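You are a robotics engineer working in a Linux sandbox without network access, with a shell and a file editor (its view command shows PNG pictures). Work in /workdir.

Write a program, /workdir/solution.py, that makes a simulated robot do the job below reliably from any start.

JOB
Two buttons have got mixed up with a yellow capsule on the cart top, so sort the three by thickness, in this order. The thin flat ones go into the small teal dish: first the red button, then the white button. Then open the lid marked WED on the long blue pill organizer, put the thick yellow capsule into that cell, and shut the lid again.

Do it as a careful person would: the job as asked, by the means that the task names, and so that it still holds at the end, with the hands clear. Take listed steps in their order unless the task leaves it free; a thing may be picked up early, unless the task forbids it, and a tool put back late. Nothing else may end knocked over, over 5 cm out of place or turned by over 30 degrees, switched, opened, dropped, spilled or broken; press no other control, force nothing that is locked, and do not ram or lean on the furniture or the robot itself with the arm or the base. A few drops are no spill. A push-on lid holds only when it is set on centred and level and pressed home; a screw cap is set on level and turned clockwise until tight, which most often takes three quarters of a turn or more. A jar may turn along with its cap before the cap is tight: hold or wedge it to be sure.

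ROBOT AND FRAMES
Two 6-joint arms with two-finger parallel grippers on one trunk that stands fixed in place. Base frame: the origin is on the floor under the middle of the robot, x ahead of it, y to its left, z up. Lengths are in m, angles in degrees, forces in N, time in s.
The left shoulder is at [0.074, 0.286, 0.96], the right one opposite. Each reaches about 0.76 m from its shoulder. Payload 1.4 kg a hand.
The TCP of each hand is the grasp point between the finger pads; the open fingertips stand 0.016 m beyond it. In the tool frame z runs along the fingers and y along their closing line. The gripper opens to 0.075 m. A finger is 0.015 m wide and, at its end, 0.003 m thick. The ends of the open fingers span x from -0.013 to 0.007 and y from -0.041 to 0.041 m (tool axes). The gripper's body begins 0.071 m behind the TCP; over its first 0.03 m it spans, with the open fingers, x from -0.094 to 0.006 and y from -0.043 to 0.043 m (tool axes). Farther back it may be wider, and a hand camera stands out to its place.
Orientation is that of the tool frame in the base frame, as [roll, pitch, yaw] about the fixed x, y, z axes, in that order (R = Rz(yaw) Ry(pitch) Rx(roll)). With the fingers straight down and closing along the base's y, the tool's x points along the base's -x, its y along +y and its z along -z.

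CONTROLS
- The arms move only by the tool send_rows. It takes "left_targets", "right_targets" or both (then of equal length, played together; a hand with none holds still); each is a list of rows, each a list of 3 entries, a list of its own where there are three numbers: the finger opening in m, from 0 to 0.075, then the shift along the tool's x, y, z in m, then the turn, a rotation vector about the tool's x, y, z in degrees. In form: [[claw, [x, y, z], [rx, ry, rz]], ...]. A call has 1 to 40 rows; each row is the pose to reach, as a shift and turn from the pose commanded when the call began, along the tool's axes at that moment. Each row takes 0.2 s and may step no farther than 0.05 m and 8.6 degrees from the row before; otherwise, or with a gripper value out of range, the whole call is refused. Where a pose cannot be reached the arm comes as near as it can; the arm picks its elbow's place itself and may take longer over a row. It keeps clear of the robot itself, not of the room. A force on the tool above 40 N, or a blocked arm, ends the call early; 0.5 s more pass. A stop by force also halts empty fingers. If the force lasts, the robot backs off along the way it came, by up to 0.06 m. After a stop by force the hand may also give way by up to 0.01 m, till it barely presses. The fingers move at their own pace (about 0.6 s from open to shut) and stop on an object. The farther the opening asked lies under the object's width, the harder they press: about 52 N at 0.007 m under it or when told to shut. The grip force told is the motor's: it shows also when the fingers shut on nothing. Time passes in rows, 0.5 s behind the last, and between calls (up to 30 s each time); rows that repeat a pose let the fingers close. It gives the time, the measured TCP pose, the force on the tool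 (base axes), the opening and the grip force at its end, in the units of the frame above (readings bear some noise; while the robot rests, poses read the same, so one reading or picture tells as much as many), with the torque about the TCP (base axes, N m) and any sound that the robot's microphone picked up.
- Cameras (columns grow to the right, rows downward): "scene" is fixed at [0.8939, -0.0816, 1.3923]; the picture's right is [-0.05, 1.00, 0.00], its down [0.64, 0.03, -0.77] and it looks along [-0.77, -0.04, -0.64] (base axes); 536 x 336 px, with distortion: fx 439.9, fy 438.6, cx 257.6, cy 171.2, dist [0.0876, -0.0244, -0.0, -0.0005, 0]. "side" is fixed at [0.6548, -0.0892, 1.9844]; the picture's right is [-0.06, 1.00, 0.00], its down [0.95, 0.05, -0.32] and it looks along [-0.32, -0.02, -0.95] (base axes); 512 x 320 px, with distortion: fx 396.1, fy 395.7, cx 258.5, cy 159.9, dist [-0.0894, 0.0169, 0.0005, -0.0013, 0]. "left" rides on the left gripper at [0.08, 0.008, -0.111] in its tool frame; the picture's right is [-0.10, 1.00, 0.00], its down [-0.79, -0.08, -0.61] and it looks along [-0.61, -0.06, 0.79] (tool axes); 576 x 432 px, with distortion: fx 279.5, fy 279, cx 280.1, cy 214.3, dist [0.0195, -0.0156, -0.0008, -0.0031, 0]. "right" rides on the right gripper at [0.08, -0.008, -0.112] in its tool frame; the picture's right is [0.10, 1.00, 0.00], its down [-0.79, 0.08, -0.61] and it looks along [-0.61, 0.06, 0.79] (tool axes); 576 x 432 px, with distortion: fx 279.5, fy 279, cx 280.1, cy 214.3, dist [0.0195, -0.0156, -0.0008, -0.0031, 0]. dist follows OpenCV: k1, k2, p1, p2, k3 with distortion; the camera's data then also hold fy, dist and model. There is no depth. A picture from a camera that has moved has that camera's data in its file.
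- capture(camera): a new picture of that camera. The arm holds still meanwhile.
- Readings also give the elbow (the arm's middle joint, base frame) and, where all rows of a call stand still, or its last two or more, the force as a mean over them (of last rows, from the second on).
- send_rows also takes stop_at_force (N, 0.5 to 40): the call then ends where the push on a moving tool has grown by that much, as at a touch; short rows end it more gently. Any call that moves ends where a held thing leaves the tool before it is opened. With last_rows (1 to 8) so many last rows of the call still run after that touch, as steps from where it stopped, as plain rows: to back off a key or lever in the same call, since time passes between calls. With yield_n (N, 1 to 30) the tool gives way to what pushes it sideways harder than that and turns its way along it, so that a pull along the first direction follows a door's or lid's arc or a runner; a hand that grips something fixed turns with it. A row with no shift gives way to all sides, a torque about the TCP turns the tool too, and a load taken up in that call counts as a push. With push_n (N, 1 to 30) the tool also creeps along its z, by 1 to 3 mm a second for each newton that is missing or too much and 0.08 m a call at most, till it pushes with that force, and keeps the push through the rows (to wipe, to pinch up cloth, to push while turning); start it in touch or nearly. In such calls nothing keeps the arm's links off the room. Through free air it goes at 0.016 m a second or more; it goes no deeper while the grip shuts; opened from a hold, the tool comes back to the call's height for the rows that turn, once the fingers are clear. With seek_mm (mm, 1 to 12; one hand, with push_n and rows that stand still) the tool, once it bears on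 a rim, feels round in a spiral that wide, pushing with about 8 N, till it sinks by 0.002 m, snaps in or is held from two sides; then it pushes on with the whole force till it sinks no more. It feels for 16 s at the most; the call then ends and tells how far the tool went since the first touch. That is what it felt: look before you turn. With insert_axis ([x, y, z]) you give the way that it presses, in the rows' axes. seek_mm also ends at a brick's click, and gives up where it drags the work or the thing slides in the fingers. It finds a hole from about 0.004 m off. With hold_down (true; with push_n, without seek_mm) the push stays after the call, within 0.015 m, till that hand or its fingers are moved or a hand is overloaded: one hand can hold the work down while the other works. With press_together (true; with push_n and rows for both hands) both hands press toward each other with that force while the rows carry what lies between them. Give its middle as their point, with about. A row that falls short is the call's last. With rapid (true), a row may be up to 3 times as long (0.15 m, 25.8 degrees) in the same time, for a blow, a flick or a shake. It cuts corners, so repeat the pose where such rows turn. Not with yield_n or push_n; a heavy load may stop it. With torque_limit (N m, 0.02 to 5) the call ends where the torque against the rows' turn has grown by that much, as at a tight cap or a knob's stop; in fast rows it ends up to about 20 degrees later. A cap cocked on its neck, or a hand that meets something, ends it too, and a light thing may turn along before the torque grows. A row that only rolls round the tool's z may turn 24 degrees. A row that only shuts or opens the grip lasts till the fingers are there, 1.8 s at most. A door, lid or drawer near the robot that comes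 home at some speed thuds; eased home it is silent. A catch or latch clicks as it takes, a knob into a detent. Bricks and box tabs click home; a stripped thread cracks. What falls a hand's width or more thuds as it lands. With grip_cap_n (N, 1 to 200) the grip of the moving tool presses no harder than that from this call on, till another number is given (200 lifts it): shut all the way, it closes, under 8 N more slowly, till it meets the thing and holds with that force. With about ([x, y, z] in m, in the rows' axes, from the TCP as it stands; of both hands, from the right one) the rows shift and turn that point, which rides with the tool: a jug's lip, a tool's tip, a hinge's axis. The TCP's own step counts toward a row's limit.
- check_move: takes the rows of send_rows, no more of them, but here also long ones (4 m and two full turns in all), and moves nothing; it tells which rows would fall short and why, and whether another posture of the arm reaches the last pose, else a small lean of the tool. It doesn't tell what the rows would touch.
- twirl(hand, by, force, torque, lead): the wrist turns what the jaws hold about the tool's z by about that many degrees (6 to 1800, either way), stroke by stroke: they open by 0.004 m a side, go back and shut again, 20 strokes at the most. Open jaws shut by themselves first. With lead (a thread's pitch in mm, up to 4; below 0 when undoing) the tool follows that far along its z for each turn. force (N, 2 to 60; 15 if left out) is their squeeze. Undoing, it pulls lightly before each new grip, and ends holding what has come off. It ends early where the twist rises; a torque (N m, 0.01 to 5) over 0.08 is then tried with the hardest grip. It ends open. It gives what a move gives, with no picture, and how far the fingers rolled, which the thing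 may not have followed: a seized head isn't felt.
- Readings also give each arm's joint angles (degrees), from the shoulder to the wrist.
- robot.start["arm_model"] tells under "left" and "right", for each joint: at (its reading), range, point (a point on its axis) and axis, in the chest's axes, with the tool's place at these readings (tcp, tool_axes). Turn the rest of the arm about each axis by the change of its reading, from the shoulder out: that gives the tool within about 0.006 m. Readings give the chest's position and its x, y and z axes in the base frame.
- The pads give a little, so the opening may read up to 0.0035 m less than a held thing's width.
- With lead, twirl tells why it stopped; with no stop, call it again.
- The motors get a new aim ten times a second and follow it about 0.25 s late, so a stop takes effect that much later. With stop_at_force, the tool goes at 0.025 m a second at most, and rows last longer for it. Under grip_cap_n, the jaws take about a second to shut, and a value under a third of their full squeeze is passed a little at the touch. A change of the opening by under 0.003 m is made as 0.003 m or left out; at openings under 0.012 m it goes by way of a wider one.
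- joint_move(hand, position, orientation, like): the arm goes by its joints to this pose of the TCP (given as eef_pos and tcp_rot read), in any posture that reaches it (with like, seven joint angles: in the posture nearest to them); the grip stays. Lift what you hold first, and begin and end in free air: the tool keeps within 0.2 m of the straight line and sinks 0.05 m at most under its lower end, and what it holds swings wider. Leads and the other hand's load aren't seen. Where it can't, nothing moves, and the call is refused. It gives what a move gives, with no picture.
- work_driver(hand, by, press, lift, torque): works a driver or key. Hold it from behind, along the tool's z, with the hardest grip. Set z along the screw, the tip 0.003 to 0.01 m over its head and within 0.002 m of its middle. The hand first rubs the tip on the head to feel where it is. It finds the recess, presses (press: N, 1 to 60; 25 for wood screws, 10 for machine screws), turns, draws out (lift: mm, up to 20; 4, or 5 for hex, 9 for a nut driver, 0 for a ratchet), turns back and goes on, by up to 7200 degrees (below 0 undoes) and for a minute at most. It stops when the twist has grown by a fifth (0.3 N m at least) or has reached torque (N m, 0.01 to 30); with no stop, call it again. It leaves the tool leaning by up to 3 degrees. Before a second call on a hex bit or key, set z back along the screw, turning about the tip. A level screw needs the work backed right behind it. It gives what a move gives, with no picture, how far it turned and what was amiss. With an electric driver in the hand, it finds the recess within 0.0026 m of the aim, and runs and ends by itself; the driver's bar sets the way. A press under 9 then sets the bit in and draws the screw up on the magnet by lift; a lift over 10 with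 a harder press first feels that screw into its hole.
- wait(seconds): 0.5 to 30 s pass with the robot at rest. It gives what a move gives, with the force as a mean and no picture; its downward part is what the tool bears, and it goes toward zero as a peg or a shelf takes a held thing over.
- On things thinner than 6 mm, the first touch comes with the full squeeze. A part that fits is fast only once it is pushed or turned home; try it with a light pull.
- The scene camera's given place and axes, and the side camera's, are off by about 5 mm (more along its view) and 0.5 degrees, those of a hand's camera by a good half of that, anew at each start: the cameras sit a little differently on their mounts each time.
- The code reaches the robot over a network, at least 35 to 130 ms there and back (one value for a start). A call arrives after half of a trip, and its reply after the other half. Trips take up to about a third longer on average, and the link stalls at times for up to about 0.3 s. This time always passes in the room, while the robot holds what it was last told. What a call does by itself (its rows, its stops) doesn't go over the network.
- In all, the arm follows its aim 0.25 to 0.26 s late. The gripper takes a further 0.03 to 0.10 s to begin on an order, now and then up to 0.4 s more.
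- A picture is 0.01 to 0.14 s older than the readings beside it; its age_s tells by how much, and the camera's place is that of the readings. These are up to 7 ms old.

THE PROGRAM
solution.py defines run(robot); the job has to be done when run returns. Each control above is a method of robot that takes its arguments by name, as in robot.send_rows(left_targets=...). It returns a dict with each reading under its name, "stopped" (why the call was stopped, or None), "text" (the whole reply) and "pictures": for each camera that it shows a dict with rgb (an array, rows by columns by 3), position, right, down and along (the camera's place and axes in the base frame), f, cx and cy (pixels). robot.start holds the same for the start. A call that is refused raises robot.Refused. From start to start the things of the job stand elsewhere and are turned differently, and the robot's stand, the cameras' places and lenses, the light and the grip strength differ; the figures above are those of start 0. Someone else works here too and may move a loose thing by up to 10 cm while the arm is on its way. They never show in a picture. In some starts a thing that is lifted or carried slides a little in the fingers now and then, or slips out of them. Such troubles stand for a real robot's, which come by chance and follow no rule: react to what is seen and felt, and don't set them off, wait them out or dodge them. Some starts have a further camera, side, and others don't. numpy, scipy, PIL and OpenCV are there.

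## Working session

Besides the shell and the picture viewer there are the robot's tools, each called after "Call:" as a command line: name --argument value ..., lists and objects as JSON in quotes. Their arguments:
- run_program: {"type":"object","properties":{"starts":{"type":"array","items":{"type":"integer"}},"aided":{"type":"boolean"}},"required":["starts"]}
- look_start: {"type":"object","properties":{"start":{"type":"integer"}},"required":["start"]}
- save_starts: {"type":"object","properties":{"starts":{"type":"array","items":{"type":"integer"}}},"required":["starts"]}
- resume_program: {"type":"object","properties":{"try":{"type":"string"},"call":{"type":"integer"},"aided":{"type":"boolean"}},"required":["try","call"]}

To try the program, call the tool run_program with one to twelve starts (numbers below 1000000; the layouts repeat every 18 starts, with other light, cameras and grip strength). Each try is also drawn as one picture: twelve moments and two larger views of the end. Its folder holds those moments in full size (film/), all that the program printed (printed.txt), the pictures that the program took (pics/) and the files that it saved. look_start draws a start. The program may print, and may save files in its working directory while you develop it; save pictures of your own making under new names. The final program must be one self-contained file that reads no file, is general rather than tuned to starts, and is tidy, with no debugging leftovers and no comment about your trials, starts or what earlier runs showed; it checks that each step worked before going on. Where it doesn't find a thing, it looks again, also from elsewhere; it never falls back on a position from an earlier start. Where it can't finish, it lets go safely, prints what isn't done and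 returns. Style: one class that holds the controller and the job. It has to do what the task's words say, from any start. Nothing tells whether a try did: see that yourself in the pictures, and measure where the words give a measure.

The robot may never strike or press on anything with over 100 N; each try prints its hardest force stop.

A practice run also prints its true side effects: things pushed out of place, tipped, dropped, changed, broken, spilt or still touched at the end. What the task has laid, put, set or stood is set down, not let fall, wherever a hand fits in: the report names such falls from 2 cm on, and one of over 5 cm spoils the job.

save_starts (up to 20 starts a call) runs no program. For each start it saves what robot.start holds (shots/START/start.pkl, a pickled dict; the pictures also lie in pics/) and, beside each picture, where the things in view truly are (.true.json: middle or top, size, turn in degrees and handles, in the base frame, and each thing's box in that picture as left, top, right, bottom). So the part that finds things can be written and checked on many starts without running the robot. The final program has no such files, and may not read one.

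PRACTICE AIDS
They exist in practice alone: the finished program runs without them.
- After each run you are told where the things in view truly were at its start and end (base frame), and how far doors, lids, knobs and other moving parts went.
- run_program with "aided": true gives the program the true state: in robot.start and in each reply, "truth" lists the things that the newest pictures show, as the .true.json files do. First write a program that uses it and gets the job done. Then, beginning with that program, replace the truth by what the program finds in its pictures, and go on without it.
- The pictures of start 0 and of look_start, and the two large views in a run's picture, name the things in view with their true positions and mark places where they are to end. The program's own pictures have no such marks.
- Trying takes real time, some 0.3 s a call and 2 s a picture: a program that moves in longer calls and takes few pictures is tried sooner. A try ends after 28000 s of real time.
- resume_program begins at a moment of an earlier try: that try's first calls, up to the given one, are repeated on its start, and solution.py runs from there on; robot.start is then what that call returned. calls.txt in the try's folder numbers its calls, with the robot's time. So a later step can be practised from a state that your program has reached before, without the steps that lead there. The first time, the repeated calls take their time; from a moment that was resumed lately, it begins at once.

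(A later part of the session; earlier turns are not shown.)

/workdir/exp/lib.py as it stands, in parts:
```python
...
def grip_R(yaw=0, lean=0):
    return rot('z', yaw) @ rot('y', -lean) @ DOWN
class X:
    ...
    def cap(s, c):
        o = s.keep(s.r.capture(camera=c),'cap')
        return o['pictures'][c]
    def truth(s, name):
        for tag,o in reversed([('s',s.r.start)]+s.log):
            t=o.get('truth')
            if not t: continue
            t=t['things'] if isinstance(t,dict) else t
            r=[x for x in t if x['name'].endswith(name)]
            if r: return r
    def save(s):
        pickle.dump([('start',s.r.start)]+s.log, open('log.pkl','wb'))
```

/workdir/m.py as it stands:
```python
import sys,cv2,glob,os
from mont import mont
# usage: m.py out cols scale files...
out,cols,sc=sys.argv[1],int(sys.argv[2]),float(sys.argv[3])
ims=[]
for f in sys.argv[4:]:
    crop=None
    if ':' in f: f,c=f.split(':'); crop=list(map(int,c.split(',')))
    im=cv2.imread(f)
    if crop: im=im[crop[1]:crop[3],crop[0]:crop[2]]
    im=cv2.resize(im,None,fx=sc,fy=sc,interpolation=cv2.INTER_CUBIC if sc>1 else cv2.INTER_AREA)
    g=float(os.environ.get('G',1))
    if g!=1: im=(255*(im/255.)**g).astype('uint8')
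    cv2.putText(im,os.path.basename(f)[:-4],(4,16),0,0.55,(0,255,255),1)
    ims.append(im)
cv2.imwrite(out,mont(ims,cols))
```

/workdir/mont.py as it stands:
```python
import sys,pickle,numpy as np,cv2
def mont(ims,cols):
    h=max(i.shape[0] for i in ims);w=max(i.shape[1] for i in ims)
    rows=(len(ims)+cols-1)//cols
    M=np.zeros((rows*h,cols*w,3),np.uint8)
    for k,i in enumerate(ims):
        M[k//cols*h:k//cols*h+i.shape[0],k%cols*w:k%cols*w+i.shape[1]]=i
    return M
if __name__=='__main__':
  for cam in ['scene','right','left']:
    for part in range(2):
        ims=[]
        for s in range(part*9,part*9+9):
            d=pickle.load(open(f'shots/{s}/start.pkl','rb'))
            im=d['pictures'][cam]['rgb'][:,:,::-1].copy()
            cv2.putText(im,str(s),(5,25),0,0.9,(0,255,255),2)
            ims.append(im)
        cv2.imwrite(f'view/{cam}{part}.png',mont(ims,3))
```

View /workdir/view/a.png

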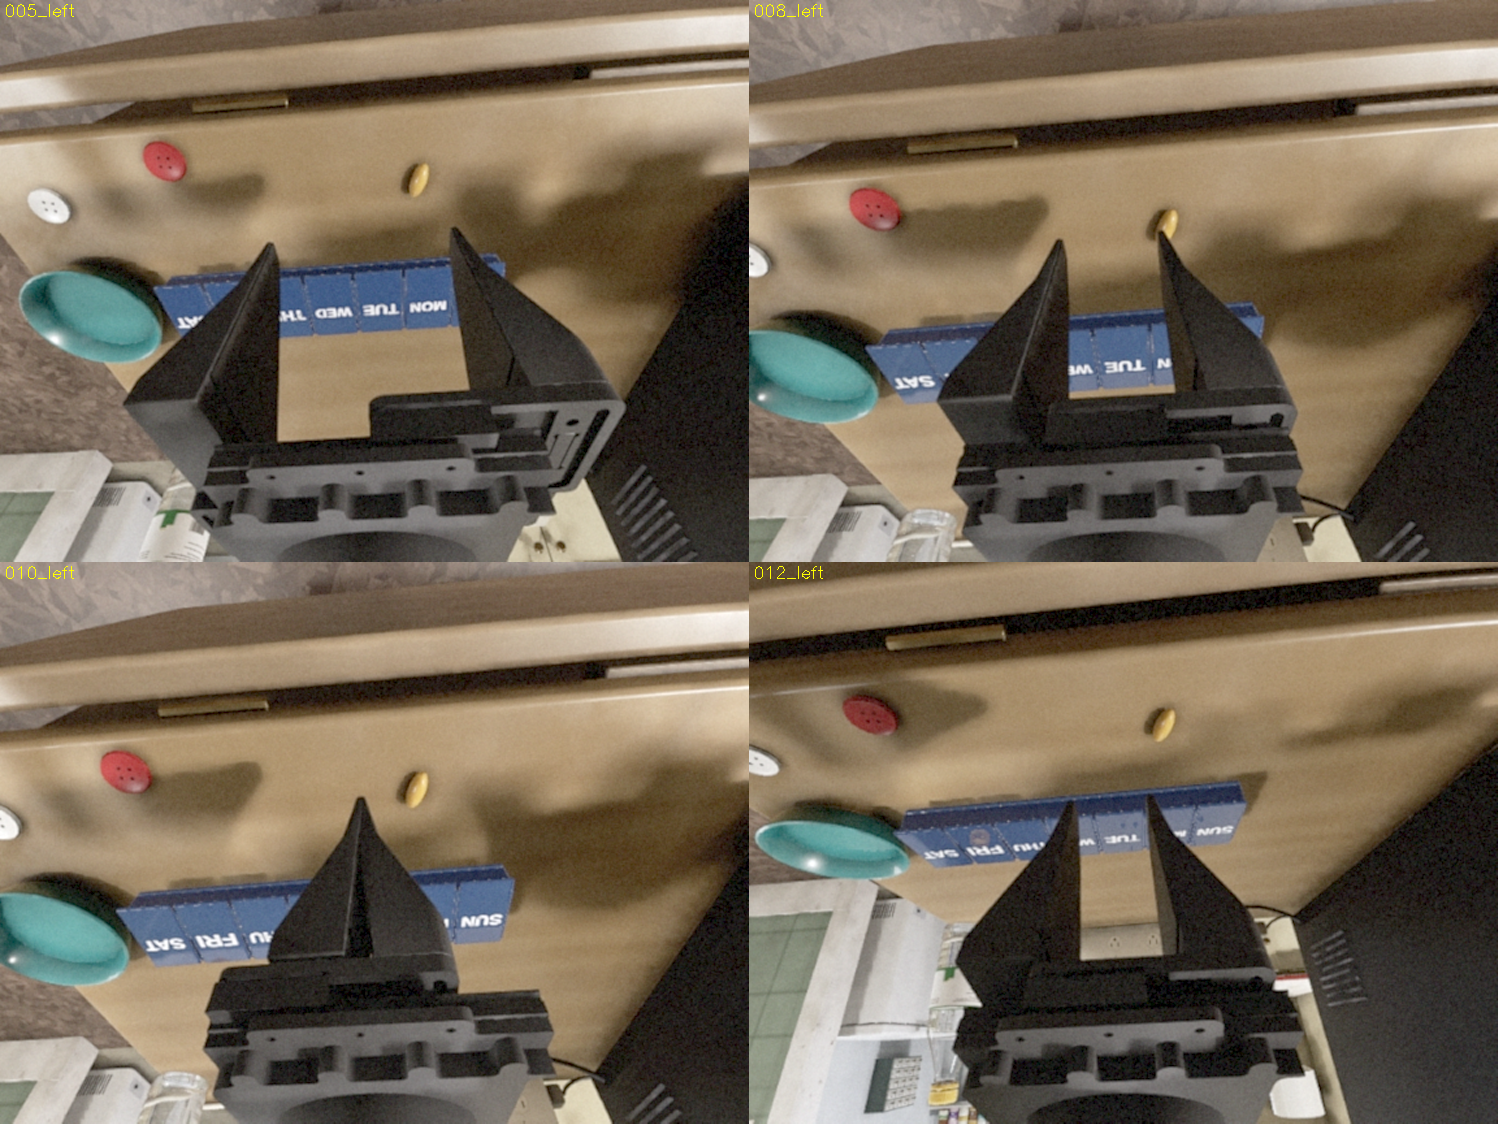

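```bash
cd /workdir; P=runs/002_start0/pics; G=0.6 python3 m.py view/a.png 2 2.6 $P/012_left.png:100,140,400,270 $P/010_left.png:100,170,400,320 $P/044_right.png:50,20,350,240 $P/047_right.png:50,0,350,220  $P/045_scene.png:60,0,360,220 $P/048_scene.png:60,20,360,240
```

```text
(no output)
```

View /workdir/view/a.png

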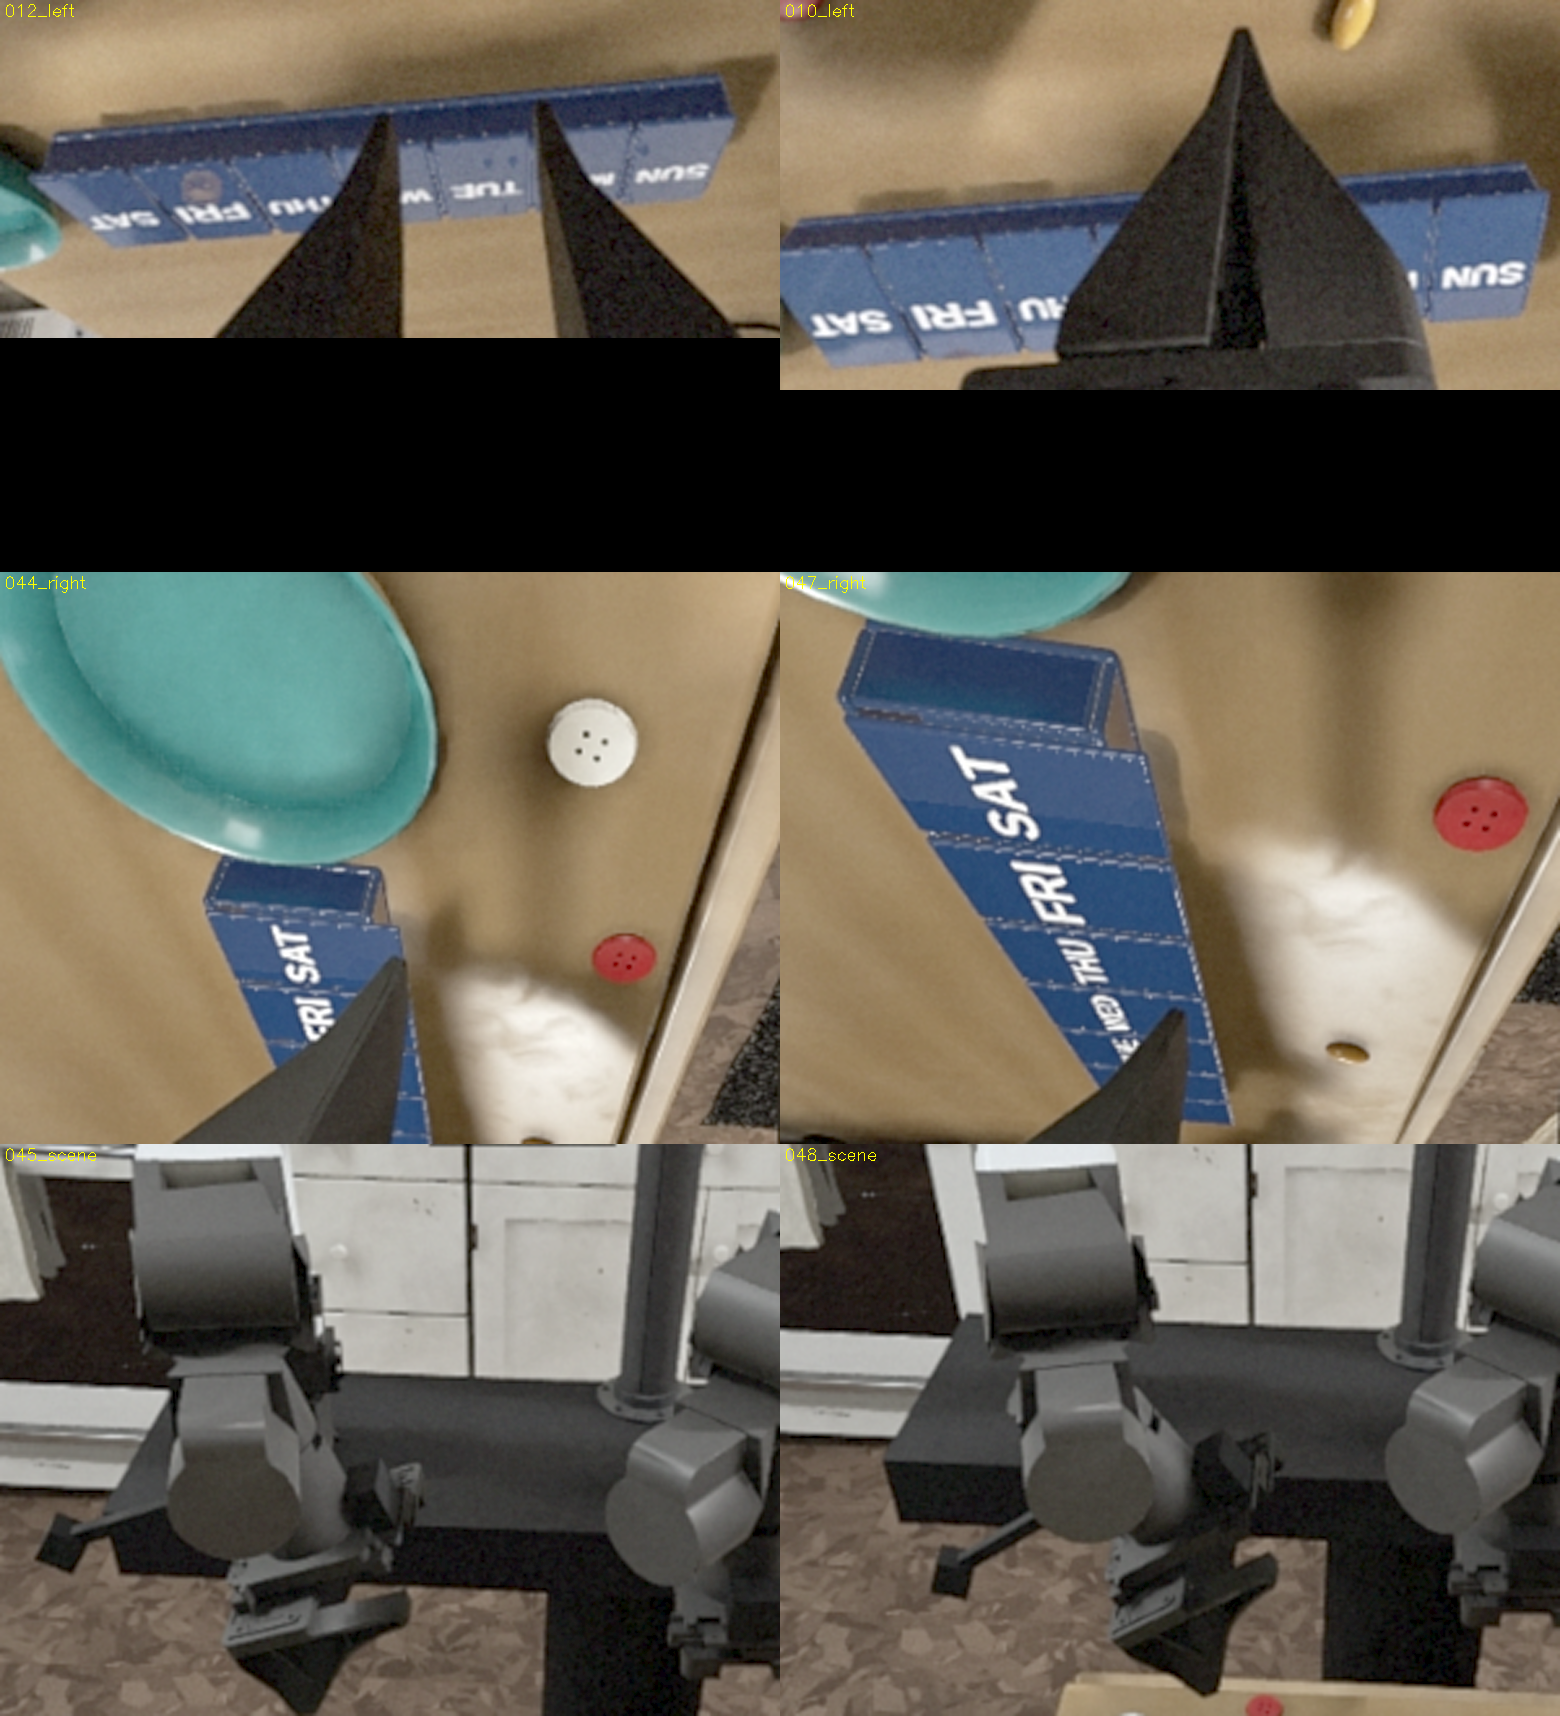

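```bash
cd /workdir; cat > exp/kin.py <<'E'
class Arm:
    def __init__(s, start, h):
        m = start['arm_model'][h]
        use = [i for i,a in enumerate(m['axis']) if np.linalg.norm(a)>0.5]
        s.use=use
        s.at=np.array(m['at'])[use]; s.lim=np.array(m['range'])[use]
        s.chest=np.array(start['chest position'])
        s.pt=np.array(m['point'])[use]+s.chest; s.ax=np.array(m['axis'])[use]; s.ax/=np.linalg.norm(s.ax,axis=1)[:,None]
        s.tcp=np.array(m['tcp'])+s.chest
        s.R=Rot.from_matrix(np.array(m['tool_axes']).T).as_matrix()
    def fk(s,q):
        R=np.eye(3); t=np.zeros(3); P=[];A=[]
        for a,p,d in zip(s.ax,s.pt,np.radians(q-s.at)):
            P.append(R@p+t);A.append(R@a)
            Q=cv2.Rodrigues(a*d)[0]
            t=R@(p-Q@p)+t; R=R@Q
        return R@s.tcp+t,R@s.R,np.array(P),np.array(A)
    def ik(s,p,R,q=None):
        q=np.array([s.at[0],35,80,60,90,s.at[5]]) if q is None else np.array(q,float)
        for i in range(60):
            tp,tR,P,A=s.fk(q)
            e=np.r_[p-tp,0.2*cv2.Rodrigues(R@tR.T)[0].ravel()]
            if np.abs(e).max()<2e-5: break
            J=np.c_[np.cross(A,tp-P),0.2*A].T
            dq=np.degrees(np.linalg.solve(J.T@J+1e-5*np.eye(6),J.T@e))
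            q=q+dq*min(1,20/np.abs(dq).max())
        ok=np.abs(e).max()<1e-3
        return q,(min((q-s.lim[:,0]).min(),(s.lim[:,1]-q).min()) if ok else -99)
E
cat > t.py <<'E'
exec(open('exp/lib.py').read());exec(open('exp/kin.py').read())
L=pickle.load(open('runs/002_start0/log.pkl','rb'))
st=L[0][1]
for h in ['left','right']:
    a=Arm(st,h)
    for tag,o in L[1::6]:
        q=np.array(o[h+'_joint angles'])[a.use]
        p,R,_,_=a.fk(q)
        Rm=Rot.from_euler('xyz',o[h+'_tcp_rot'],degrees=True).as_matrix()
        print(h,(p-o[h+'_eef_pos'])*1000,Rot.from_matrix(R@Rm.T).as_rotvec(degrees=True))
print([ (k) for k in L[3][1].keys()]); print(L[2][1]['text']); print(L[3][1]['text'])
for h,pts in [('left',[(0.44,-0.027),(0.49,0.10),(0.44,0.197),(0.38,-0.044),(0.375,0.273),(0.52,0.075),(0.47,-0.027)]),('right',[(0.419,0.125),(0.575,-0.138),(0.568,-0.217),(0.492,0.0),(0.47,0.09),(0.52,0.0),(0.356,-0.119)])]:
    a=Arm(st,h)
    for pt in pts:
      for z in [0.816,0.87,0.93]:
        print(h,pt,z,[(l,round(a.ik(np.r_[pt,z],grip_R(0,l))[1])) for l in [0,10,20,30,45,60]])
E
python3 t.py
```

```text
left [-0.1163  0.105   0.0974] [ 0.0297 -0.0196  0.001 ]Traceback (most recent call last):
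  File "/workdir/t.py", line 7, in <module>
    q=np.array(o[h+'_joint angles'])[a.use]
               ~^^^^^^^^^^^^^^^^^^^
KeyError: 'left_joint angles'
```

```bash
cd /workdir; sed -i 's/        q=np.array(o\[h+._joint angles.\])\[a.use\]/        if h+"_joint angles" not in o: continue\n&/' t.py; python3 t.py
```

```text
left [-0.1163  0.105   0.0974] [ 0.0297 -0.0196  0.001 ]
left [-0.261   0.3813 -0.439 ] [ 0.0157  0.051  -0.0173]
left [0.2864 0.4561 0.4321] [ 0.0185 -0.0526  0.053 ]
left [ 0.2723  0.5333 -0.1267] [-0.0151 -0.0183  0.0621]
left [-0.1013  0.7422 -0.0413] [ 0.0643  0.0509 -0.0212]
left [0.1363 0.2891 0.3923] [-0.0351 -0.0314  0.0035]
right [0.0392 0.1322 0.2125] [ 0.0001 -0.1038 -0.0968]
right [ 0.0465  0.2315 -0.0484] [-0.0001 -0.0038  0.0032]
right [0.1465 0.2315 0.0516] [-0.0001 -0.0038  0.0032]
right [-0.2138  0.4307  0.1745] [-0.0001 -0.0038  0.0032]
right [-0.1138  0.4307  0.1745] [-0.0001 -0.0038  0.0032]
right [-0.0844  0.2994  0.121 ] [ 0.057  -0.1004  0.1137]
['stopped', 'text', 'taken', 'truth', 'pictures']
time_s: 3.1
left_eef_pos: [0.3569, -0.0004, 0.9615]
left_tcp_rot: [-179.6, 0.7, 179.9]
left_force: [-6.3, 5.4, -2.8]
left_ft_torque: [-0.03, -0.03, 0.06]
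left_finger_gap: 0.075
left_grasp_force: 0.1
left_joint angles: [41.4, 44.4, 0.0, 47.1, 87.7, 90.1, 41.4]
left_elbow: [0.2132, 0.1649, 1.149]
left hand out of reach, approached as far as the arm can: row 6 (row 6: joint 4 at its end (1 is at the shoulder); short by 0.02 m and 0.0 degrees)
right_eef_pos: [0.3, -0.299, 0.9985]
right_tcp_rot: [179.9, -0.3, 179.8]
right_force: [2.8, 0.0, 1.5]
right_ft_torque: [-0.02, 0.06, -0.02]
right_finger_gap: 0.075
right_grasp_force: 0.0
right_joint angles: [0.1, 2.9, 0.0, 97.4, 80.0, 89.9, 0.3]
right_elbow: [0.0932, -0.3, 1.2238]
left joints allow a turn about the tool's z of: [0.0, -70.0]
chest position: [-0.0001, 0.0002, 0.96]
chest axes: [[1.0, 0.0, 0.0], [0.0, 1.0, 0.0], [0.0, 0.0, 1.0]]
taken
left (0.44, -0.027) 0.816 [(0, -99), (10, 25), (20, 42), (30, 57), (45, 56), (60, 45)]
left (0.44, -0.027) 0.87 [(0, -99), (10, 13), (20, 32), (30, 47), (45, 56), (60, 45)]
left (0.44, -0.027) 0.93 [(0, -99), (10, -99), (20, 17), (30, 34), (45, 56), (60, 45)]
left (0.49, 0.1) 0.816 [(0, 14), (10, 34), (20, 51), (30, 68), (45, 62), (60, 49)]
left (0.49, 0.1) 0.87 [(0, -6), (10, 24), (20, 41), (30, 58), (45, 66), (60, 51)]
left (0.49, 0.1) 0.93 [(0, -99), (10, 9), (20, 29), (30, 45), (45, 67), (60, 57)]
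left (0.44, 0.197) 0.816 [(0, 34), (10, 49), (20, 64), (30, 54), (45, 38), (60, 26)]
left (0.44, 0.197) 0.87 [(0, 24), (10, 38), (20, 53), (30, 60), (45, 43), (60, 29)]
left (0.44, 0.197) 0.93 [(0, 11), (10, 26), (20, 40), (30, 54), (45, 51), (60, 35)]
left (0.38, -0.044) 0.816 [(0, 19), (10, 33), (20, 46), (30, 58), (45, 52), (60, 39)]
left (0.38, -0.044) 0.87 [(0, 7), (10, 23), (20, 36), (30, 48), (45, 52), (60, 39)]
left (0.38, -0.044) 0.93 [(0, -99), (10, 8), (20, 23), (30, 35), (45, 52), (60, 39)]
left (0.375, 0.273) 0.816 [(0, 44), (10, 56), (20, 45), (30, 34), (45, 19), (60, 6)]
left (0.375, 0.273) 0.87 [(0, 33), (10, 45), (20, 51), (30, 41), (45, 25), (60, 10)]
left (0.375, 0.273) 0.93 [(0, 20), (10, 32), (20, 44), (30, 50), (45, 35), (60, 20)]
left (0.52, 0.075) 0.816 [(0, -99), (10, 22), (20, 44), (30, 62), (45, 67), (60, 59)]
left (0.52, 0.075) 0.87 [(0, -99), (10, 5), (20, 33), (30, 52), (45, 67), (60, 59)]
left (0.52, 0.075) 0.93 [(0, -99), (10, -99), (20, 18), (30, 39), (45, 66), (60, 59)]
left (0.47, -0.027) 0.816 [(0, -99), (10, 11), (20, 37), (30, 54), (45, 58), (60, 47)]
left (0.47, -0.027) 0.87 [(0, -99), (10, -99), (20, 26), (30, 44), (45, 58), (60, 47)]
left (0.47, -0.027) 0.93 [(0, -99), (10, -99), (20, -99), (30, 30), (45, 56), (60, 47)]
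right (0.419, 0.125) 0.816 [(0, -99), (10, -99), (20, -99), (30, 38), (45, 51), (60, 39)]
right (0.419, 0.125) 0.87 [(0, -99), (10, -99), (20, -99), (30, 26), (45, 51), (60, 39)]
right (0.419, 0.125) 0.93 [(0, -99), (10, -99), (20, -99), (30, -99), (45, 38), (60, 39)]
right (0.575, -0.138) 0.816 [(0, -99), (10, -99), (20, 38), (30, 59), (45, 74), (60, 59)]
right (0.575, -0.138) 0.87 [(0, -99), (10, -99), (20, 26), (30, 49), (45, 74), (60, 66)]
right (0.575, -0.138) 0.93 [(0, -99), (10, -99), (20, -99), (30, 36), (45, 66), (60, 69)]
right (0.568, -0.217) 0.816 [(0, -99), (10, 22), (20, 46), (30, 66), (45, 70), (60, 53)]
right (0.568, -0.217) 0.87 [(0, -99), (10, -99), (20, 36), (30, 56), (45, 74), (60, 57)]
right (0.568, -0.217) 0.93 [(0, -99), (10, -99), (20, 21), (30, 43), (45, 71), (60, 63)]
right (0.492, 0.0) 0.816 [(0, -99), (10, 8), (20, 38), (30, 55), (45, 60), (60, 51)]
right (0.492, 0.0) 0.87 [(0, -99), (10, -99), (20, 27), (30, 45), (45, 60), (60, 51)]
right (0.492, 0.0) 0.93 [(0, -99), (10, -99), (20, -99), (30, 32), (45, 59), (60, 51)]
right (0.47, 0.09) 0.816 [(0, -99), (10, -99), (20, -99), (30, 39), (45, 55), (60, 44)]
right (0.47, 0.09) 0.87 [(0, -99), (10, -99), (20, -99), (30, 27), (45, 55), (60, 44)]
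right (0.47, 0.09) 0.93 [(0, -99), (10, -99), (20, -99), (30, -99), (45, 44), (60, 44)]
right (0.52, 0.0) 0.816 [(0, -99), (10, -99), (20, 30), (30, 51), (45, 62), (60, 53)]
right (0.52, 0.0) 0.87 [(0, -99), (10, -99), (20, -99), (30, 41), (45, 62), (60, 53)]
right (0.52, 0.0) 0.93 [(0, -99), (10, -99), (20, -99), (30, 26), (45, 57), (60, 53)]
right (0.356, -0.119) 0.816 [(0, 41), (10, 53), (20, 55), (30, 45), (45, 32), (60, 21)]
right (0.356, -0.119) 0.87 [(0, 31), (10, 42), (20, 53), (30, 51), (45, 37), (60, 25)]
right (0.356, -0.119) 0.93 [(0, 18), (10, 29), (20, 40), (30, 51), (45, 46), (60, 32)]
```

```bash
cd /workdir; cat > exp/e2.py <<'E'
def run(robot):
    x=X(robot)
    lid=x.truth('wednesday lid')[0]; H=np.array(lid['handles'][0])
    A={h:Arm(robot.start,h) for h in ('left','right')}
    def go(h,p,yaw,lean,cap=True,**k):
        R=grip_R(yaw,lean)
        m=A[h].ik(np.array(p),R)[1]
        if m<2: print('skip',h,p,yaw,lean,m); return
        x.go(h,p,R,tag=f'{yaw},{lean}',**k)
        if cap: x.cap(h)
    go('right',[0.3,-0.3,1.0],0,0,False)
    for d,yaw,lean in [([-0.06,0,0.10],0,10),([-0.03,0,0.06],0,10),([0.05,0,0.04],0,15),([0.06,0,0.035],-30,15),([0.05,0.0,0.035],0,30),([-0.02,0,0.04],0,30),([-0.03,0,0.03],0,45),([-0.06,0,0.01],0,0),([-0.06,0,0.01],0,20),([-0.06,0,0.03],-30,20)]:
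        go('left',H+d,yaw,lean)
    go('left',[0.36,0.1,0.95],0,10,False)
    for d,yaw,lean in [([-0.06,-0.1,0.10],0,10),([0.05,-0.1,0.04],0,10),([0.06,-0.05,0.035],30,15),([-0.06,-0.1,0.01],0,0),([-0.06,-0.1,0.01],0,20),([-0.06,-0.1,0.02],40,20)]:
        go('right',H+d,yaw,lean)
    # finger profile
    go('right',[0.38,-0.22,0.95],60,20,False)
    go('left',[0.38,-0.02,0.85],0,0,False,gap=0.0)
    go('right',[0.45,-0.14,0.89],90,35)
    go('right',[0.40,-0.12,0.875],90,45)
    x.cap('scene')
    go('right',[0.38,-0.22,0.95],60,20,False)
    # push test
    go('left',[0.41,-0.027,0.86],0,45,False)
    go('left',[0.40,-0.027,0.828],0,45)
    x.go('left',[0.455,-0.027,0.828],step=0.004,stop_at_force=12,tag='push')
    x.cap('left')
    print(x.truth('organizer'))
    x.go('left',[0.40,-0.027,0.828])
    x.save()
E
cat exp/lib.py exp/kin.py exp/e2.py > solution.py
```

```text
(no output)
```

Call:
run_program --starts '[0]' --aided true

```text
start 0: the program ran to its end; ended at 45 s after 44 calls; force stops 0; side effects: none; picture: runs/003_start0/film.png
truly, at the start (base frame, m): coat button middle [0.356, -0.119, 0.802], turned -9.0 degrees; pill dish middle [0.47, -0.217, 0.81], turned 0.0 degrees; coat button middle [0.379, -0.207, 0.802], turned 74.0 degrees; morning pill organizer wednesday lid middle [0.465, -0.027, 0.826], turned to -0.0 degrees (shut 0.0, open 110.0); fish oil capsule middle [0.38, 0.039, 0.805], turned 160.0 degrees; morning pill organizer wednesday cell top [0.47, -0.027, 0.804], turned -90.0 degrees; morning pill organizer saturday lid middle [0.465, -0.134, 0.826], turned to -0.0 degrees (shut 0.0, open 110.0); morning pill organizer monday lid middle [0.465, 0.044, 0.826], turned to -0.0 degrees (shut 0.0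, open 110.0); morning pill organizer friday lid middle [0.465, -0.099, 0.826], turned to -0.0 degrees (shut 0.0, open 110.0); morning pill organizer sunday lid middle [0.465, 0.08, 0.826], turned to -0.0 degrees (shut 0.0, open 110.0); morning pill organizer tuesday lid middle [0.465, 0.009, 0.826], turned to -0.0 degrees (shut 0.0, open 110.0); morning pill organizer thursday lid middle [0.465, -0.063, 0.826], turned to -0.0 degrees (shut 0.0, open 110.0); morning pill organizer middle [0.47, -0.027, 0.812], turned -90.0 degrees; microwave timer middle [0.383, 0.32, 0.93], turned to 0.0 degrees (shut 0.0, open 200.0); cart leaf bracket middle [0.339, 0.334, 0.733], turned to 0.0 degrees (shut 0.0, open 90.0); lid middle [0.75, -0.237, 1.01], turned 90.0 degrees
truly, at the end (base frame, m): coat button middle [0.356, -0.119, 0.802], turned -9.0 degrees; pill dish middle [0.474, -0.234, 0.81], turned 1.0 degrees; coat button middle [0.379, -0.207, 0.802], turned 74.0 degrees; morning pill organizer wednesday lid middle [0.498, -0.058, 0.826], turned to -0.0 degrees (shut 0.0, open 110.0); fish oil capsule middle [0.38, 0.039, 0.805], turned 160.0 degrees; morning pill organizer wednesday cell top [0.503, -0.059, 0.804], turned -97.0 degrees; morning pill organizer tuesday lid middle [0.503, -0.023, 0.826], turned to -0.0 degrees (shut 0.0, open 110.0); morning pill organizer middle [0.503, -0.059, 0.812], turned -97.0 degrees; morning pill organizer monday lid middle [0.507, 0.012, 0.826], turned to -0.0 degrees (shut 0.0, open 110.0); morning pill organizer thursday lid middle [0.493, -0.094, 0.826], turned to -0.0 degrees (shut 0.0, open 110.0); morning pill organizer sunday lid middle [0.512, 0.048, 0.826], turned to -0.0 degrees (shut 0.0, open 110.0); morning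 pill organizer friday lid middle [0.489, -0.129, 0.826], turned to -0.0 degrees (shut 0.0, open 110.0); morning pill organizer saturday lid middle [0.484, -0.165, 0.826], turned to -0.0 degrees (shut 0.0, open 110.0); water bottle middle [0.75, -0.237, 0.906], turned 90.0 degrees; lid middle [0.75, -0.237, 1.01], turned 90.0 degrees; microwave cord middle [0.75, 0.164, 0.812]
truly, parts that move: morning pill organizer wednesday lid turns from 0 (shut) to 110 (open) degrees: -0 at the start, -0 to -0 on the way, -0 at the end; morning pill organizer saturday lid turns from 0 (shut) to 110 (open) degrees: -0 at the start, -0 to -0 on the way, -0 at the end; morning pill organizer monday lid turns from 0 (shut) to 110 (open) degrees: -0 at the start, -0 to -0 on the way, -0 at the end; morning pill organizer friday lid turns from 0 (shut) to 110 (open) degrees: -0 at the start, -0 to -0 on the way, -0 at the end; morning pill organizer sunday lid turns from 0 (shut) to 110 (open) degrees: -0 at the start, -0 to -0 on the way, -0 at the end; morning pill organizer tuesday lid turns from 0 (shut) to 110 (open) degrees: -0 at the start, -0 to -0 on the way, -0 at the end; morning pill organizer thursday lid turns from 0 (shut) to 110 (open) degrees: -0 at the start, -0 to -0 on the way, -0 at the end; microwave timer turns from 0 (shut) to 200 (open) degrees: 0 at the start, 0 to 0 on the way, 0 at the end
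urn about the tool's z of: [130.0, -110.0]
60,20 t=29.7 right p=[ 0.3771 -0.2198  0.9448] err=[-2.9  0.2 -5.2] rerr=[-0.4161  0.6773 -0.1655] F=[-3.0, -0.1, -3.5] gap=0.075 g=0.1 q=[12.3, 6.9, 0.0, 104.5, 55.4, 75.6, -45.8] stop=None
    | right joints allow a turn about the tool's z of: [170.0, -70.0]
0,0 t=31.7 left p=[ 0.3816 -0.0175  0.852 ] err=[1.6 2.5 2. ] rerr=[-0.1016 -0.5997 -0.3005] F=[-8.1, 8.7, -0.7] gap=0.0 g=33.4 q=[41.1, 53.2, 0.0, 56.4, 69.9, 90.3, 40.8] stop=None
    | left joints allow a turn about the tool's z of: [160.0, -70.0]
90,35 t=33.4 right p=[ 0.4498 -0.1423  0.8901] err=[-0.2 -2.3  0.1] rerr=[-0.2006 -0.1633 -0.5144] F=[-7.6, -1.4, -1.2] gap=0.075 g=0.1 q=[14.3, 28.3, 0.0, 91.1, 50.4, 56.6, -72.1] stop=None
    | right joints allow a turn about the tool's z of: [20.0, 0.0]
90,45 t=34.8 right p=[ 0.403  -0.1215  0.871 ] err=[ 3.  -1.5 -4. ] rerr=[-0.4996  0.1433 -0.1592] F=[0.8, 0.3, 0.1] gap=0.075 g=0.0 q=[15.2, 20.5, 0.0, 110.4, 34.6, 47.4, -68.9] stop=None
    | right joints allow a turn about the tool's z of: [200.0, -40.0]
60,20 t=37.0 right p=[ 0.3773 -0.2198  0.9449] err=[-2.7  0.2 -5.1] rerr=[0.0292 0.8519 0.371 ] F=[-3.2, 0.0, -3.3] gap=0.075 g=0.1 q=[12.1, 7.1, 0.0, 104.3, 55.8, 75.0, -46.5] stop=None
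    | right joints allow a turn about the tool's z of: [170.0, -70.0]
0,45 t=39.1 left p=[ 0.4095 -0.0266  0.8543] err=[-0.5  0.4 -5.7] rerr=[0.141  0.9002 0.3403] F=[3.0, -3.1, -1.1] gap=0.0 g=33.9 q=[51.0, 31.9, 0.0, 99.3, 17.7, 122.9, 41.9] stop=None
    | left joints allow a turn about the tool's z of: [20.0, -70.0]
0,45 t=40.1 left p=[ 0.4046 -0.0309  0.8422] err=[ 4.6 -3.9 14.2] rerr=[-1.1779 -1.1133  0.0863] F=[-0.1, 0.1, 6.1] gap=0.0 g=33.3 q=[52.1, 32.1, 0.0, 103.3, 11.5, 124.1, 42.3] stop=None
    | left joints allow a turn about the tool's z of: [160.0, -70.0]
push t=43.6 left p=[ 0.4571 -0.0326  0.8418] err=[ 2.1 -5.6 13.8] rerr=[-1.6401 -1.8271  0.1761] F=[-4.2, 2.9, 3.1] gap=0.0 g=33.6 q=[47.1, 38.2, 0.0, 94.1, 11.0, 121.5, 37.3] stop=None
    | left joints allow a turn about the tool's z of: [160.0, -80.0]
[{'name': 'morning pill organizer', 'centre': [0.503, -0.059, 0.812], 'size': [0.252, 0.052, 0.024], 'yaw': -97.0, 'tilt': 0, 'foot_top_z': [0.8, 0.824]}]
 t=44.8 left p=[ 0.4017 -0.0288  0.8252] err=[ 1.7 -1.8 -2.8] rerr=[-0.2125  0.4002 -0.3114] F=[3.3, -4.6, -1.2] gap=0.0 g=33.7 q=[52.0, 34.1, 0.0, 103.6, 10.7, 123.4, 42.1] stop=None
    | left joints allow a turn about the tool's z of: [160.0, -70.0]
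```

```bash
cd /workdir; cat > t.py <<'E'
import pickle,sys
L=pickle.load(open(sys.argv[1]+'/log.pkl','rb'))
for i,(tag,o) in enumerate(L):
    if o.get('truth'):
        print(i,tag,list(o['pictures']),[(t['centre'],t['yaw']) for t in o['truth'] if t['name'].endswith('organizer')])
E
python3 t.py runs/003_start0;  grep -v "joints allow" runs/003_start0/printed.txt | cut -c1-130 | head -22; P=runs/003_start0/pics; G=0.7 python3 m.py view/a.png 4 0.75 $(ls $P/*.png | tail -n +5)
```

```text
0 start ['scene', 'right', 'left', 'side'] [([0.47, -0.027, 0.812], -90.0)]
1 go [] [([0.47, -0.027, 0.812], -90.0)]
2 go [] [([0.47, -0.027, 0.812], -90.0)]
3 cap ['left'] [([0.47, -0.027, 0.812], -90.0)]
4 go [] [([0.47, -0.027, 0.812], -90.0)]
5 cap ['left'] [([0.47, -0.027, 0.812], -90.0)]
6 go [] [([0.47, -0.027, 0.812], -90.0)]
7 cap ['left'] [([0.47, -0.027, 0.812], -90.0)]
8 go [] [([0.47, -0.027, 0.812], -90.0)]
9 cap ['left'] [([0.47, -0.027, 0.812], -90.0)]
10 go [] [([0.47, -0.027, 0.812], -90.0)]
11 cap ['left'] [([0.47, -0.027, 0.812], -90.0)]
12 go [] [([0.47, -0.027, 0.812], -90.0)]
13 cap ['left'] [([0.47, -0.027, 0.812], -90.0)]
14 go [] [([0.47, -0.027, 0.812], -90.0)]
15 cap ['left'] [([0.47, -0.027, 0.812], -90.0)]
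16 go [] [([0.47, -0.027, 0.812], -90.0)]
17 cap ['left'] [([0.47, -0.027, 0.812], -90.0)]
18 go [] [([0.47, -0.027, 0.812], -90.0)]
19 go [] [([0.47, -0.027, 0.812], -90.0)]
20 cap ['right'] [([0.47, -0.027, 0.812], -90.0)]
21 go [] [([0.47, -0.027, 0.812], -90.0)]
22 cap ['right'] [([0.47, -0.027, 0.812], -90.0)]
23 go [] [([0.47, -0.027, 0.812], -90.0)]
24 cap ['right'] [([0.47, -0.027, 0.812], -90.0)]
25 go [] [([0.441, -0.054, 0.812], -101.0)]
26 cap ['right'] [([0.441, -0.054, 0.812], -101.0)]
27 go [] [([0.437, -0.053, 0.819], -101.0)]
28 cap ['right'] [([0.437, -0.053, 0.819], -101.0)]
29 go [] [([0.45, -0.053, 0.812], -97.0)]
30 cap ['right'] [([0.45, -0.053, 0.812], -97.0)]
31 go [] [([0.45, -0.053, 0.812], -97.0)]
32 go [] [([0.45, -0.053, 0.812], -97.0)]
33 go [] [([0.45, -0.053, 0.812], -97.0)]
34 cap ['right'] [([0.45, -0.053, 0.812], -97.0)]
35 go [] [([0.45, -0.053, 0.812], -97.0)]
36 cap ['right'] [([0.45, -0.053, 0.812], -97.0)]
37 cap ['scene'] [([0.45, -0.053, 0.812], -97.0)]
38 go [] [([0.45, -0.053, 0.812], -97.0)]
39 go [] [([0.45, -0.053, 0.812], -97.0)]
40 go [] [([0.452, -0.055, 0.812], -97.0)]
41 cap ['left'] [([0.452, -0.055, 0.812], -97.0)]
42 go [] [([0.503, -0.059, 0.812], -97.0)]
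43 cap ['left'] [([0.503, -0.059, 0.812], -97.0)]
44 go [] [([0.503, -0.059, 0.812], -97.0)]
0,0 t=1.4 right p=[ 0.3002 -0.299   0.9986] err=[ 0.2  1.  -1.4] rerr=[ 0.1003  0.2999 -0.1003] F=[5.8, 0.9, 2.7] gap=0.075 g=0.1 
0,10 t=3.6 left p=[ 0.3769 -0.028   0.9298] err=[-1.1 -1.   3.8] rerr=[-0.4922 -0.1004  0.0127] F=[3.5, -3.3, 2.0] gap=0.075 g=0.1
0,10 t=4.9 left p=[ 0.4052 -0.0265  0.8887] err=[-2.8  0.5  2.7] rerr=[-0.  -0.   0.2] F=[-6.2, 6.1, -1.2] gap=0.075 g=0.1 q=[42.2
skip left [ 0.488 -0.027  0.866] 0 15 -99
skip left [ 0.498 -0.027  0.861] -30 15 -99
0,30 t=6.4 left p=[ 0.486  -0.0301  0.8624] err=[-2.  -3.1  1.4] rerr=[-0.4346  0.3992 -0.0485] F=[6.8, -5.6, 0.7] gap=0.075 g=0.0
0,30 t=7.6 left p=[ 0.4176 -0.0266  0.8622] err=[-0.4  0.4 -3.8] rerr=[ 0.265   0.7986 -0.4518] F=[5.3, -6.5, -0.8] gap=0.075 g=0.
0,45 t=8.9 left p=[ 0.4085 -0.0264  0.852 ] err=[ 0.5  0.6 -4. ] rerr=[0.0699 0.7001 0.2703] F=[3.9, -5.1, -1.0] gap=0.075 g=0.0 q
0,0 t=11.1 left p=[ 0.3769 -0.0275  0.8391] err=[-1.1 -0.5  3.1] rerr=[ 0.0007 -0.8     0.1   ] F=[-8.1, 6.0, -0.4] gap=0.075 g=0.
0,20 t=12.6 left p=[ 0.3771 -0.025   0.8301] err=[-0.9  2.  -5.9] rerr=[ 0.3791  0.6987 -0.2655] F=[5.7, -5.9, -1.6] gap=0.075 g=0
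-30,20 t=14.2 left p=[ 0.3778 -0.027   0.8509] err=[-0.2  0.  -5.1] rerr=[0.7389 0.1513 0.3027] F=[-2.4, 0.3, -0.7] gap=0.075 g=0.
0,10 t=16.5 left p=[0.3583 0.0985 0.9425] err=[-1.7 -1.5 -7.5] rerr=[ 0.5948  0.8979 -0.3004] F=[-3.8, 1.4, -3.4] gap=0.075 g=0.0 
0,10 t=18.8 right p=[ 0.377  -0.1283  0.9292] err=[-1.  -1.3  3.2] rerr=[0.197  0.0002 0.1347] F=[-6.7, -4.8, -2.2] gap=0.075 g=0.
0,10 t=20.7 right p=[ 0.4879 -0.1253  0.8701] err=[-0.1  1.7  4.1] rerr=[-0.0984 -0.6    -0.0179] F=[-10.7, -3.6, -1.6] gap=0.075 
30,15 t=22.5 right p=[ 0.498  -0.0782  0.8656] err=[ 0.  -1.2  4.6] rerr=[ 0.0645 -0.3085 -0.7261] F=[1.6, 1.3, 1.3] gap=0.075 g=0
0,0 t=24.4 right p=[ 0.3882 -0.1218  0.843 ] err=[10.2  5.2  7. ] rerr=[ 0.7187 -2.3944  0.9145] F=[2.6, 2.9, 4.4] gap=0.0749 g=0.
0,20 t=25.8 right p=[ 0.3774 -0.1203  0.844 ] err=[-0.6  6.7  8. ] rerr=[1.41   0.1    0.5118] F=[2.6, 3.7, 6.3] gap=0.0749 g=0.2 
40,20 t=27.8 right p=[ 0.3765 -0.1324  0.8472] err=[-1.5 -5.4  1.2] rerr=[-1.7741  0.2167 -1.0307] F=[-1.8, -0.3, 1.1] gap=0.075 g
60,20 t=29.7 right p=[ 0.3771 -0.2198  0.9448] err=[-2.9  0.2 -5.2] rerr=[-0.4161  0.6773 -0.1655] F=[-3.0, -0.1, -3.5] gap=0.075 
0,0 t=31.7 left p=[ 0.3816 -0.0175  0.852 ] err=[1.6 2.5 2. ] rerr=[-0.1016 -0.5997 -0.3005] F=[-8.1, 8.7, -0.7] gap=0.0 g=33.4 q=
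90,35 t=33.4 right p=[ 0.4498 -0.1423  0.8901] err=[-0.2 -2.3  0.1] rerr=[-0.2006 -0.1633 -0.5144] F=[-7.6, -1.4, -1.2] gap=0.075 
90,45 t=34.8 right p=[ 0.403  -0.1215  0.871 ] err=[ 3.  -1.5 -4. ] rerr=[-0.4996  0.1433 -0.1592] F=[0.8, 0.3, 0.1] gap=0.075 g=0
```

View /workdir/view/a.png

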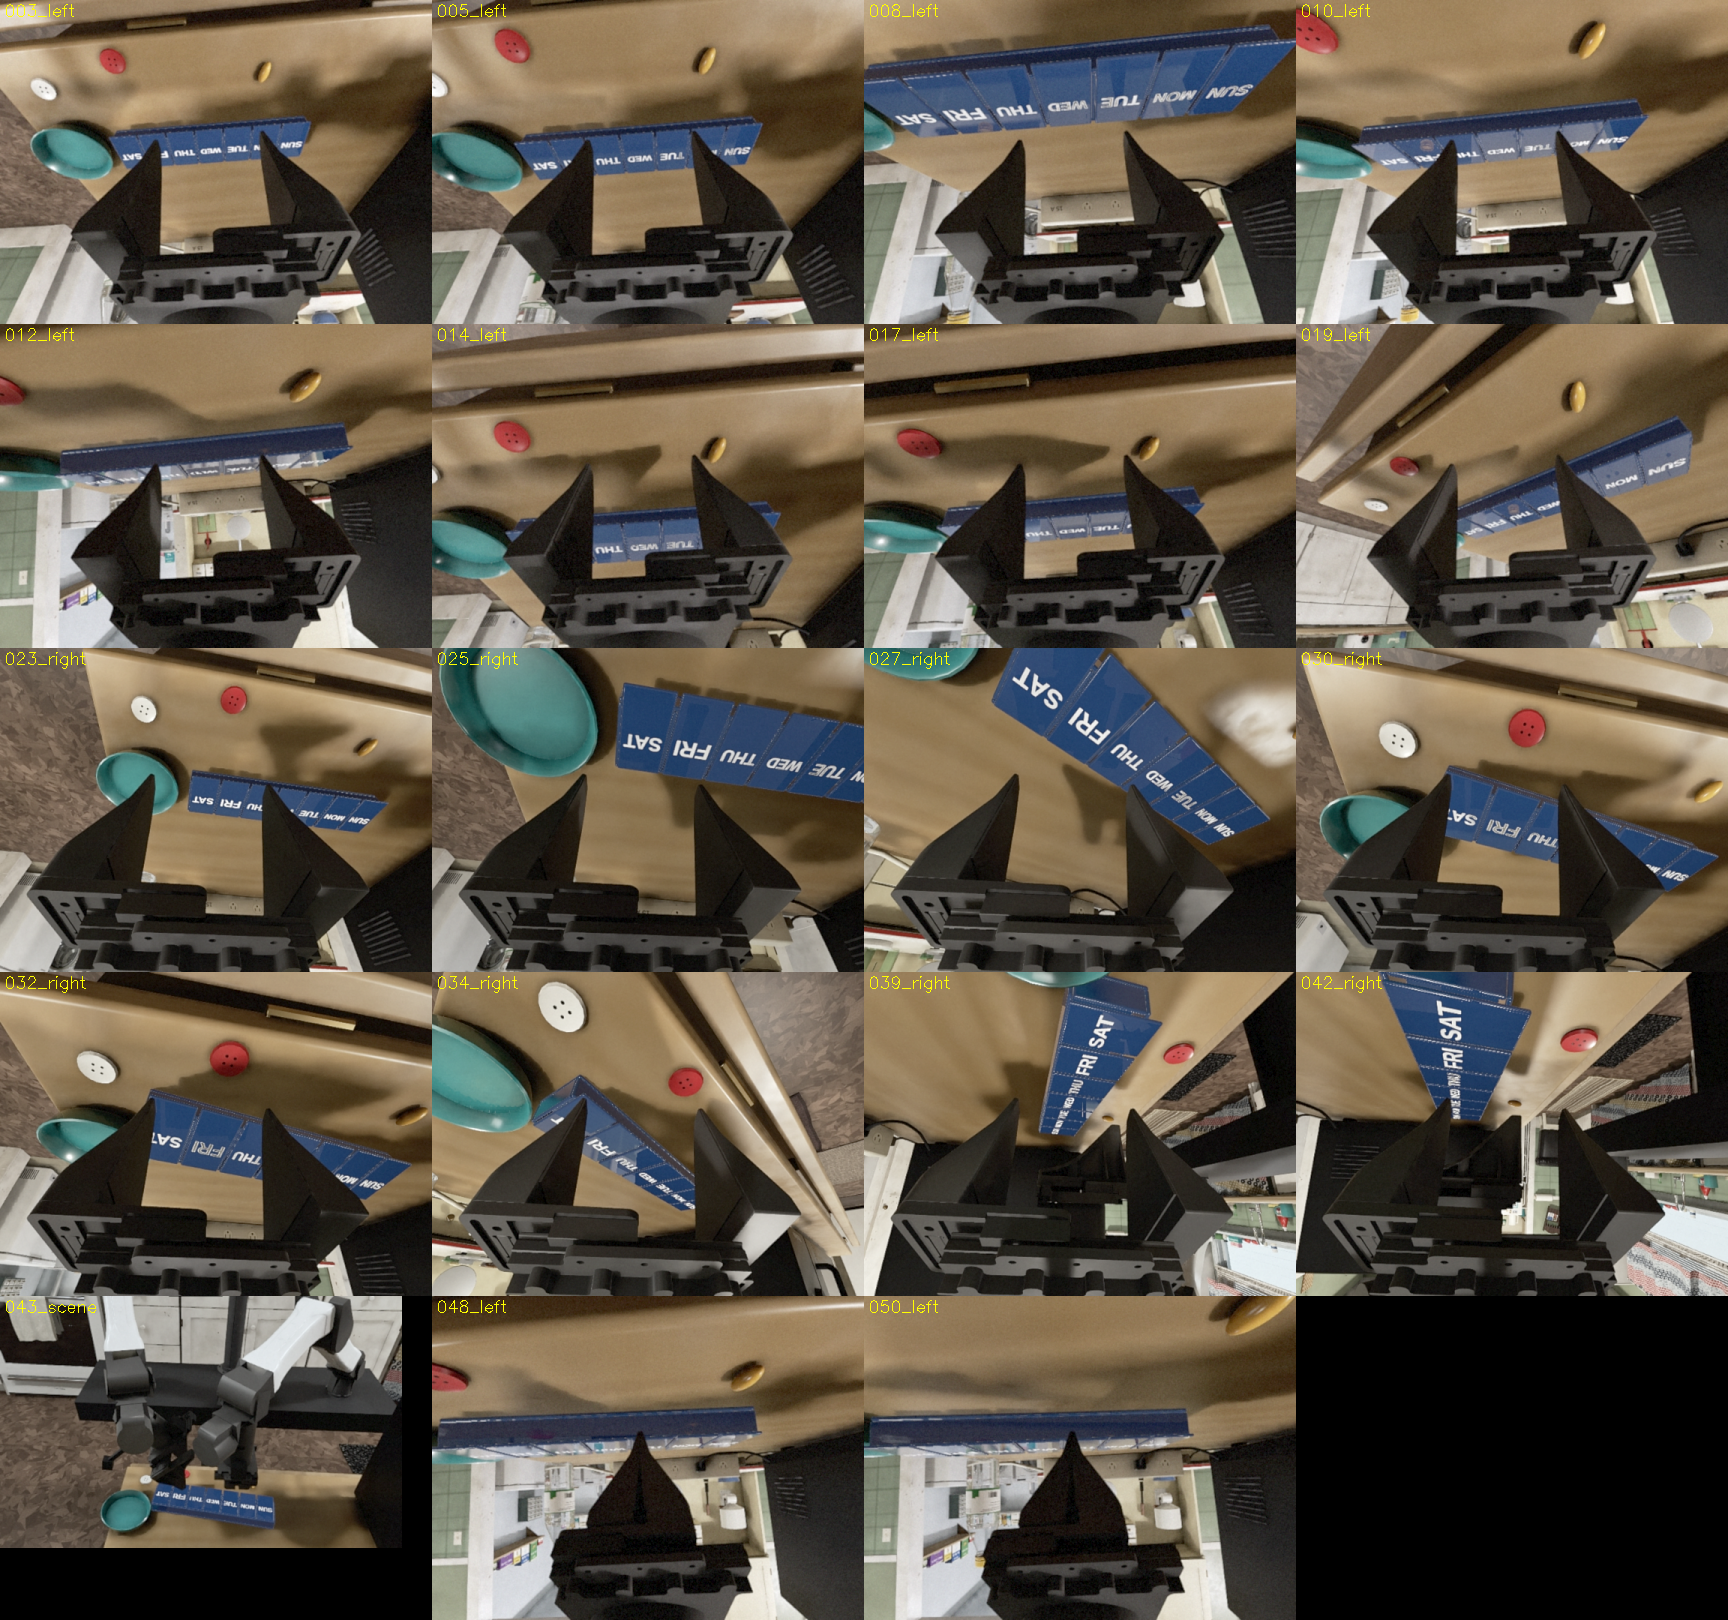

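```bash
cd /workdir; P=runs/003_start0/pics; G=0.45 python3 m.py view/a.png 2 4 $P/039_right.png:180,160,380,330 $P/042_right.png:160,150,360,320 $P/043_scene.png:120,130,320,300 $P/025_right.png:230,20,430,190
```

```text
(no output)
```

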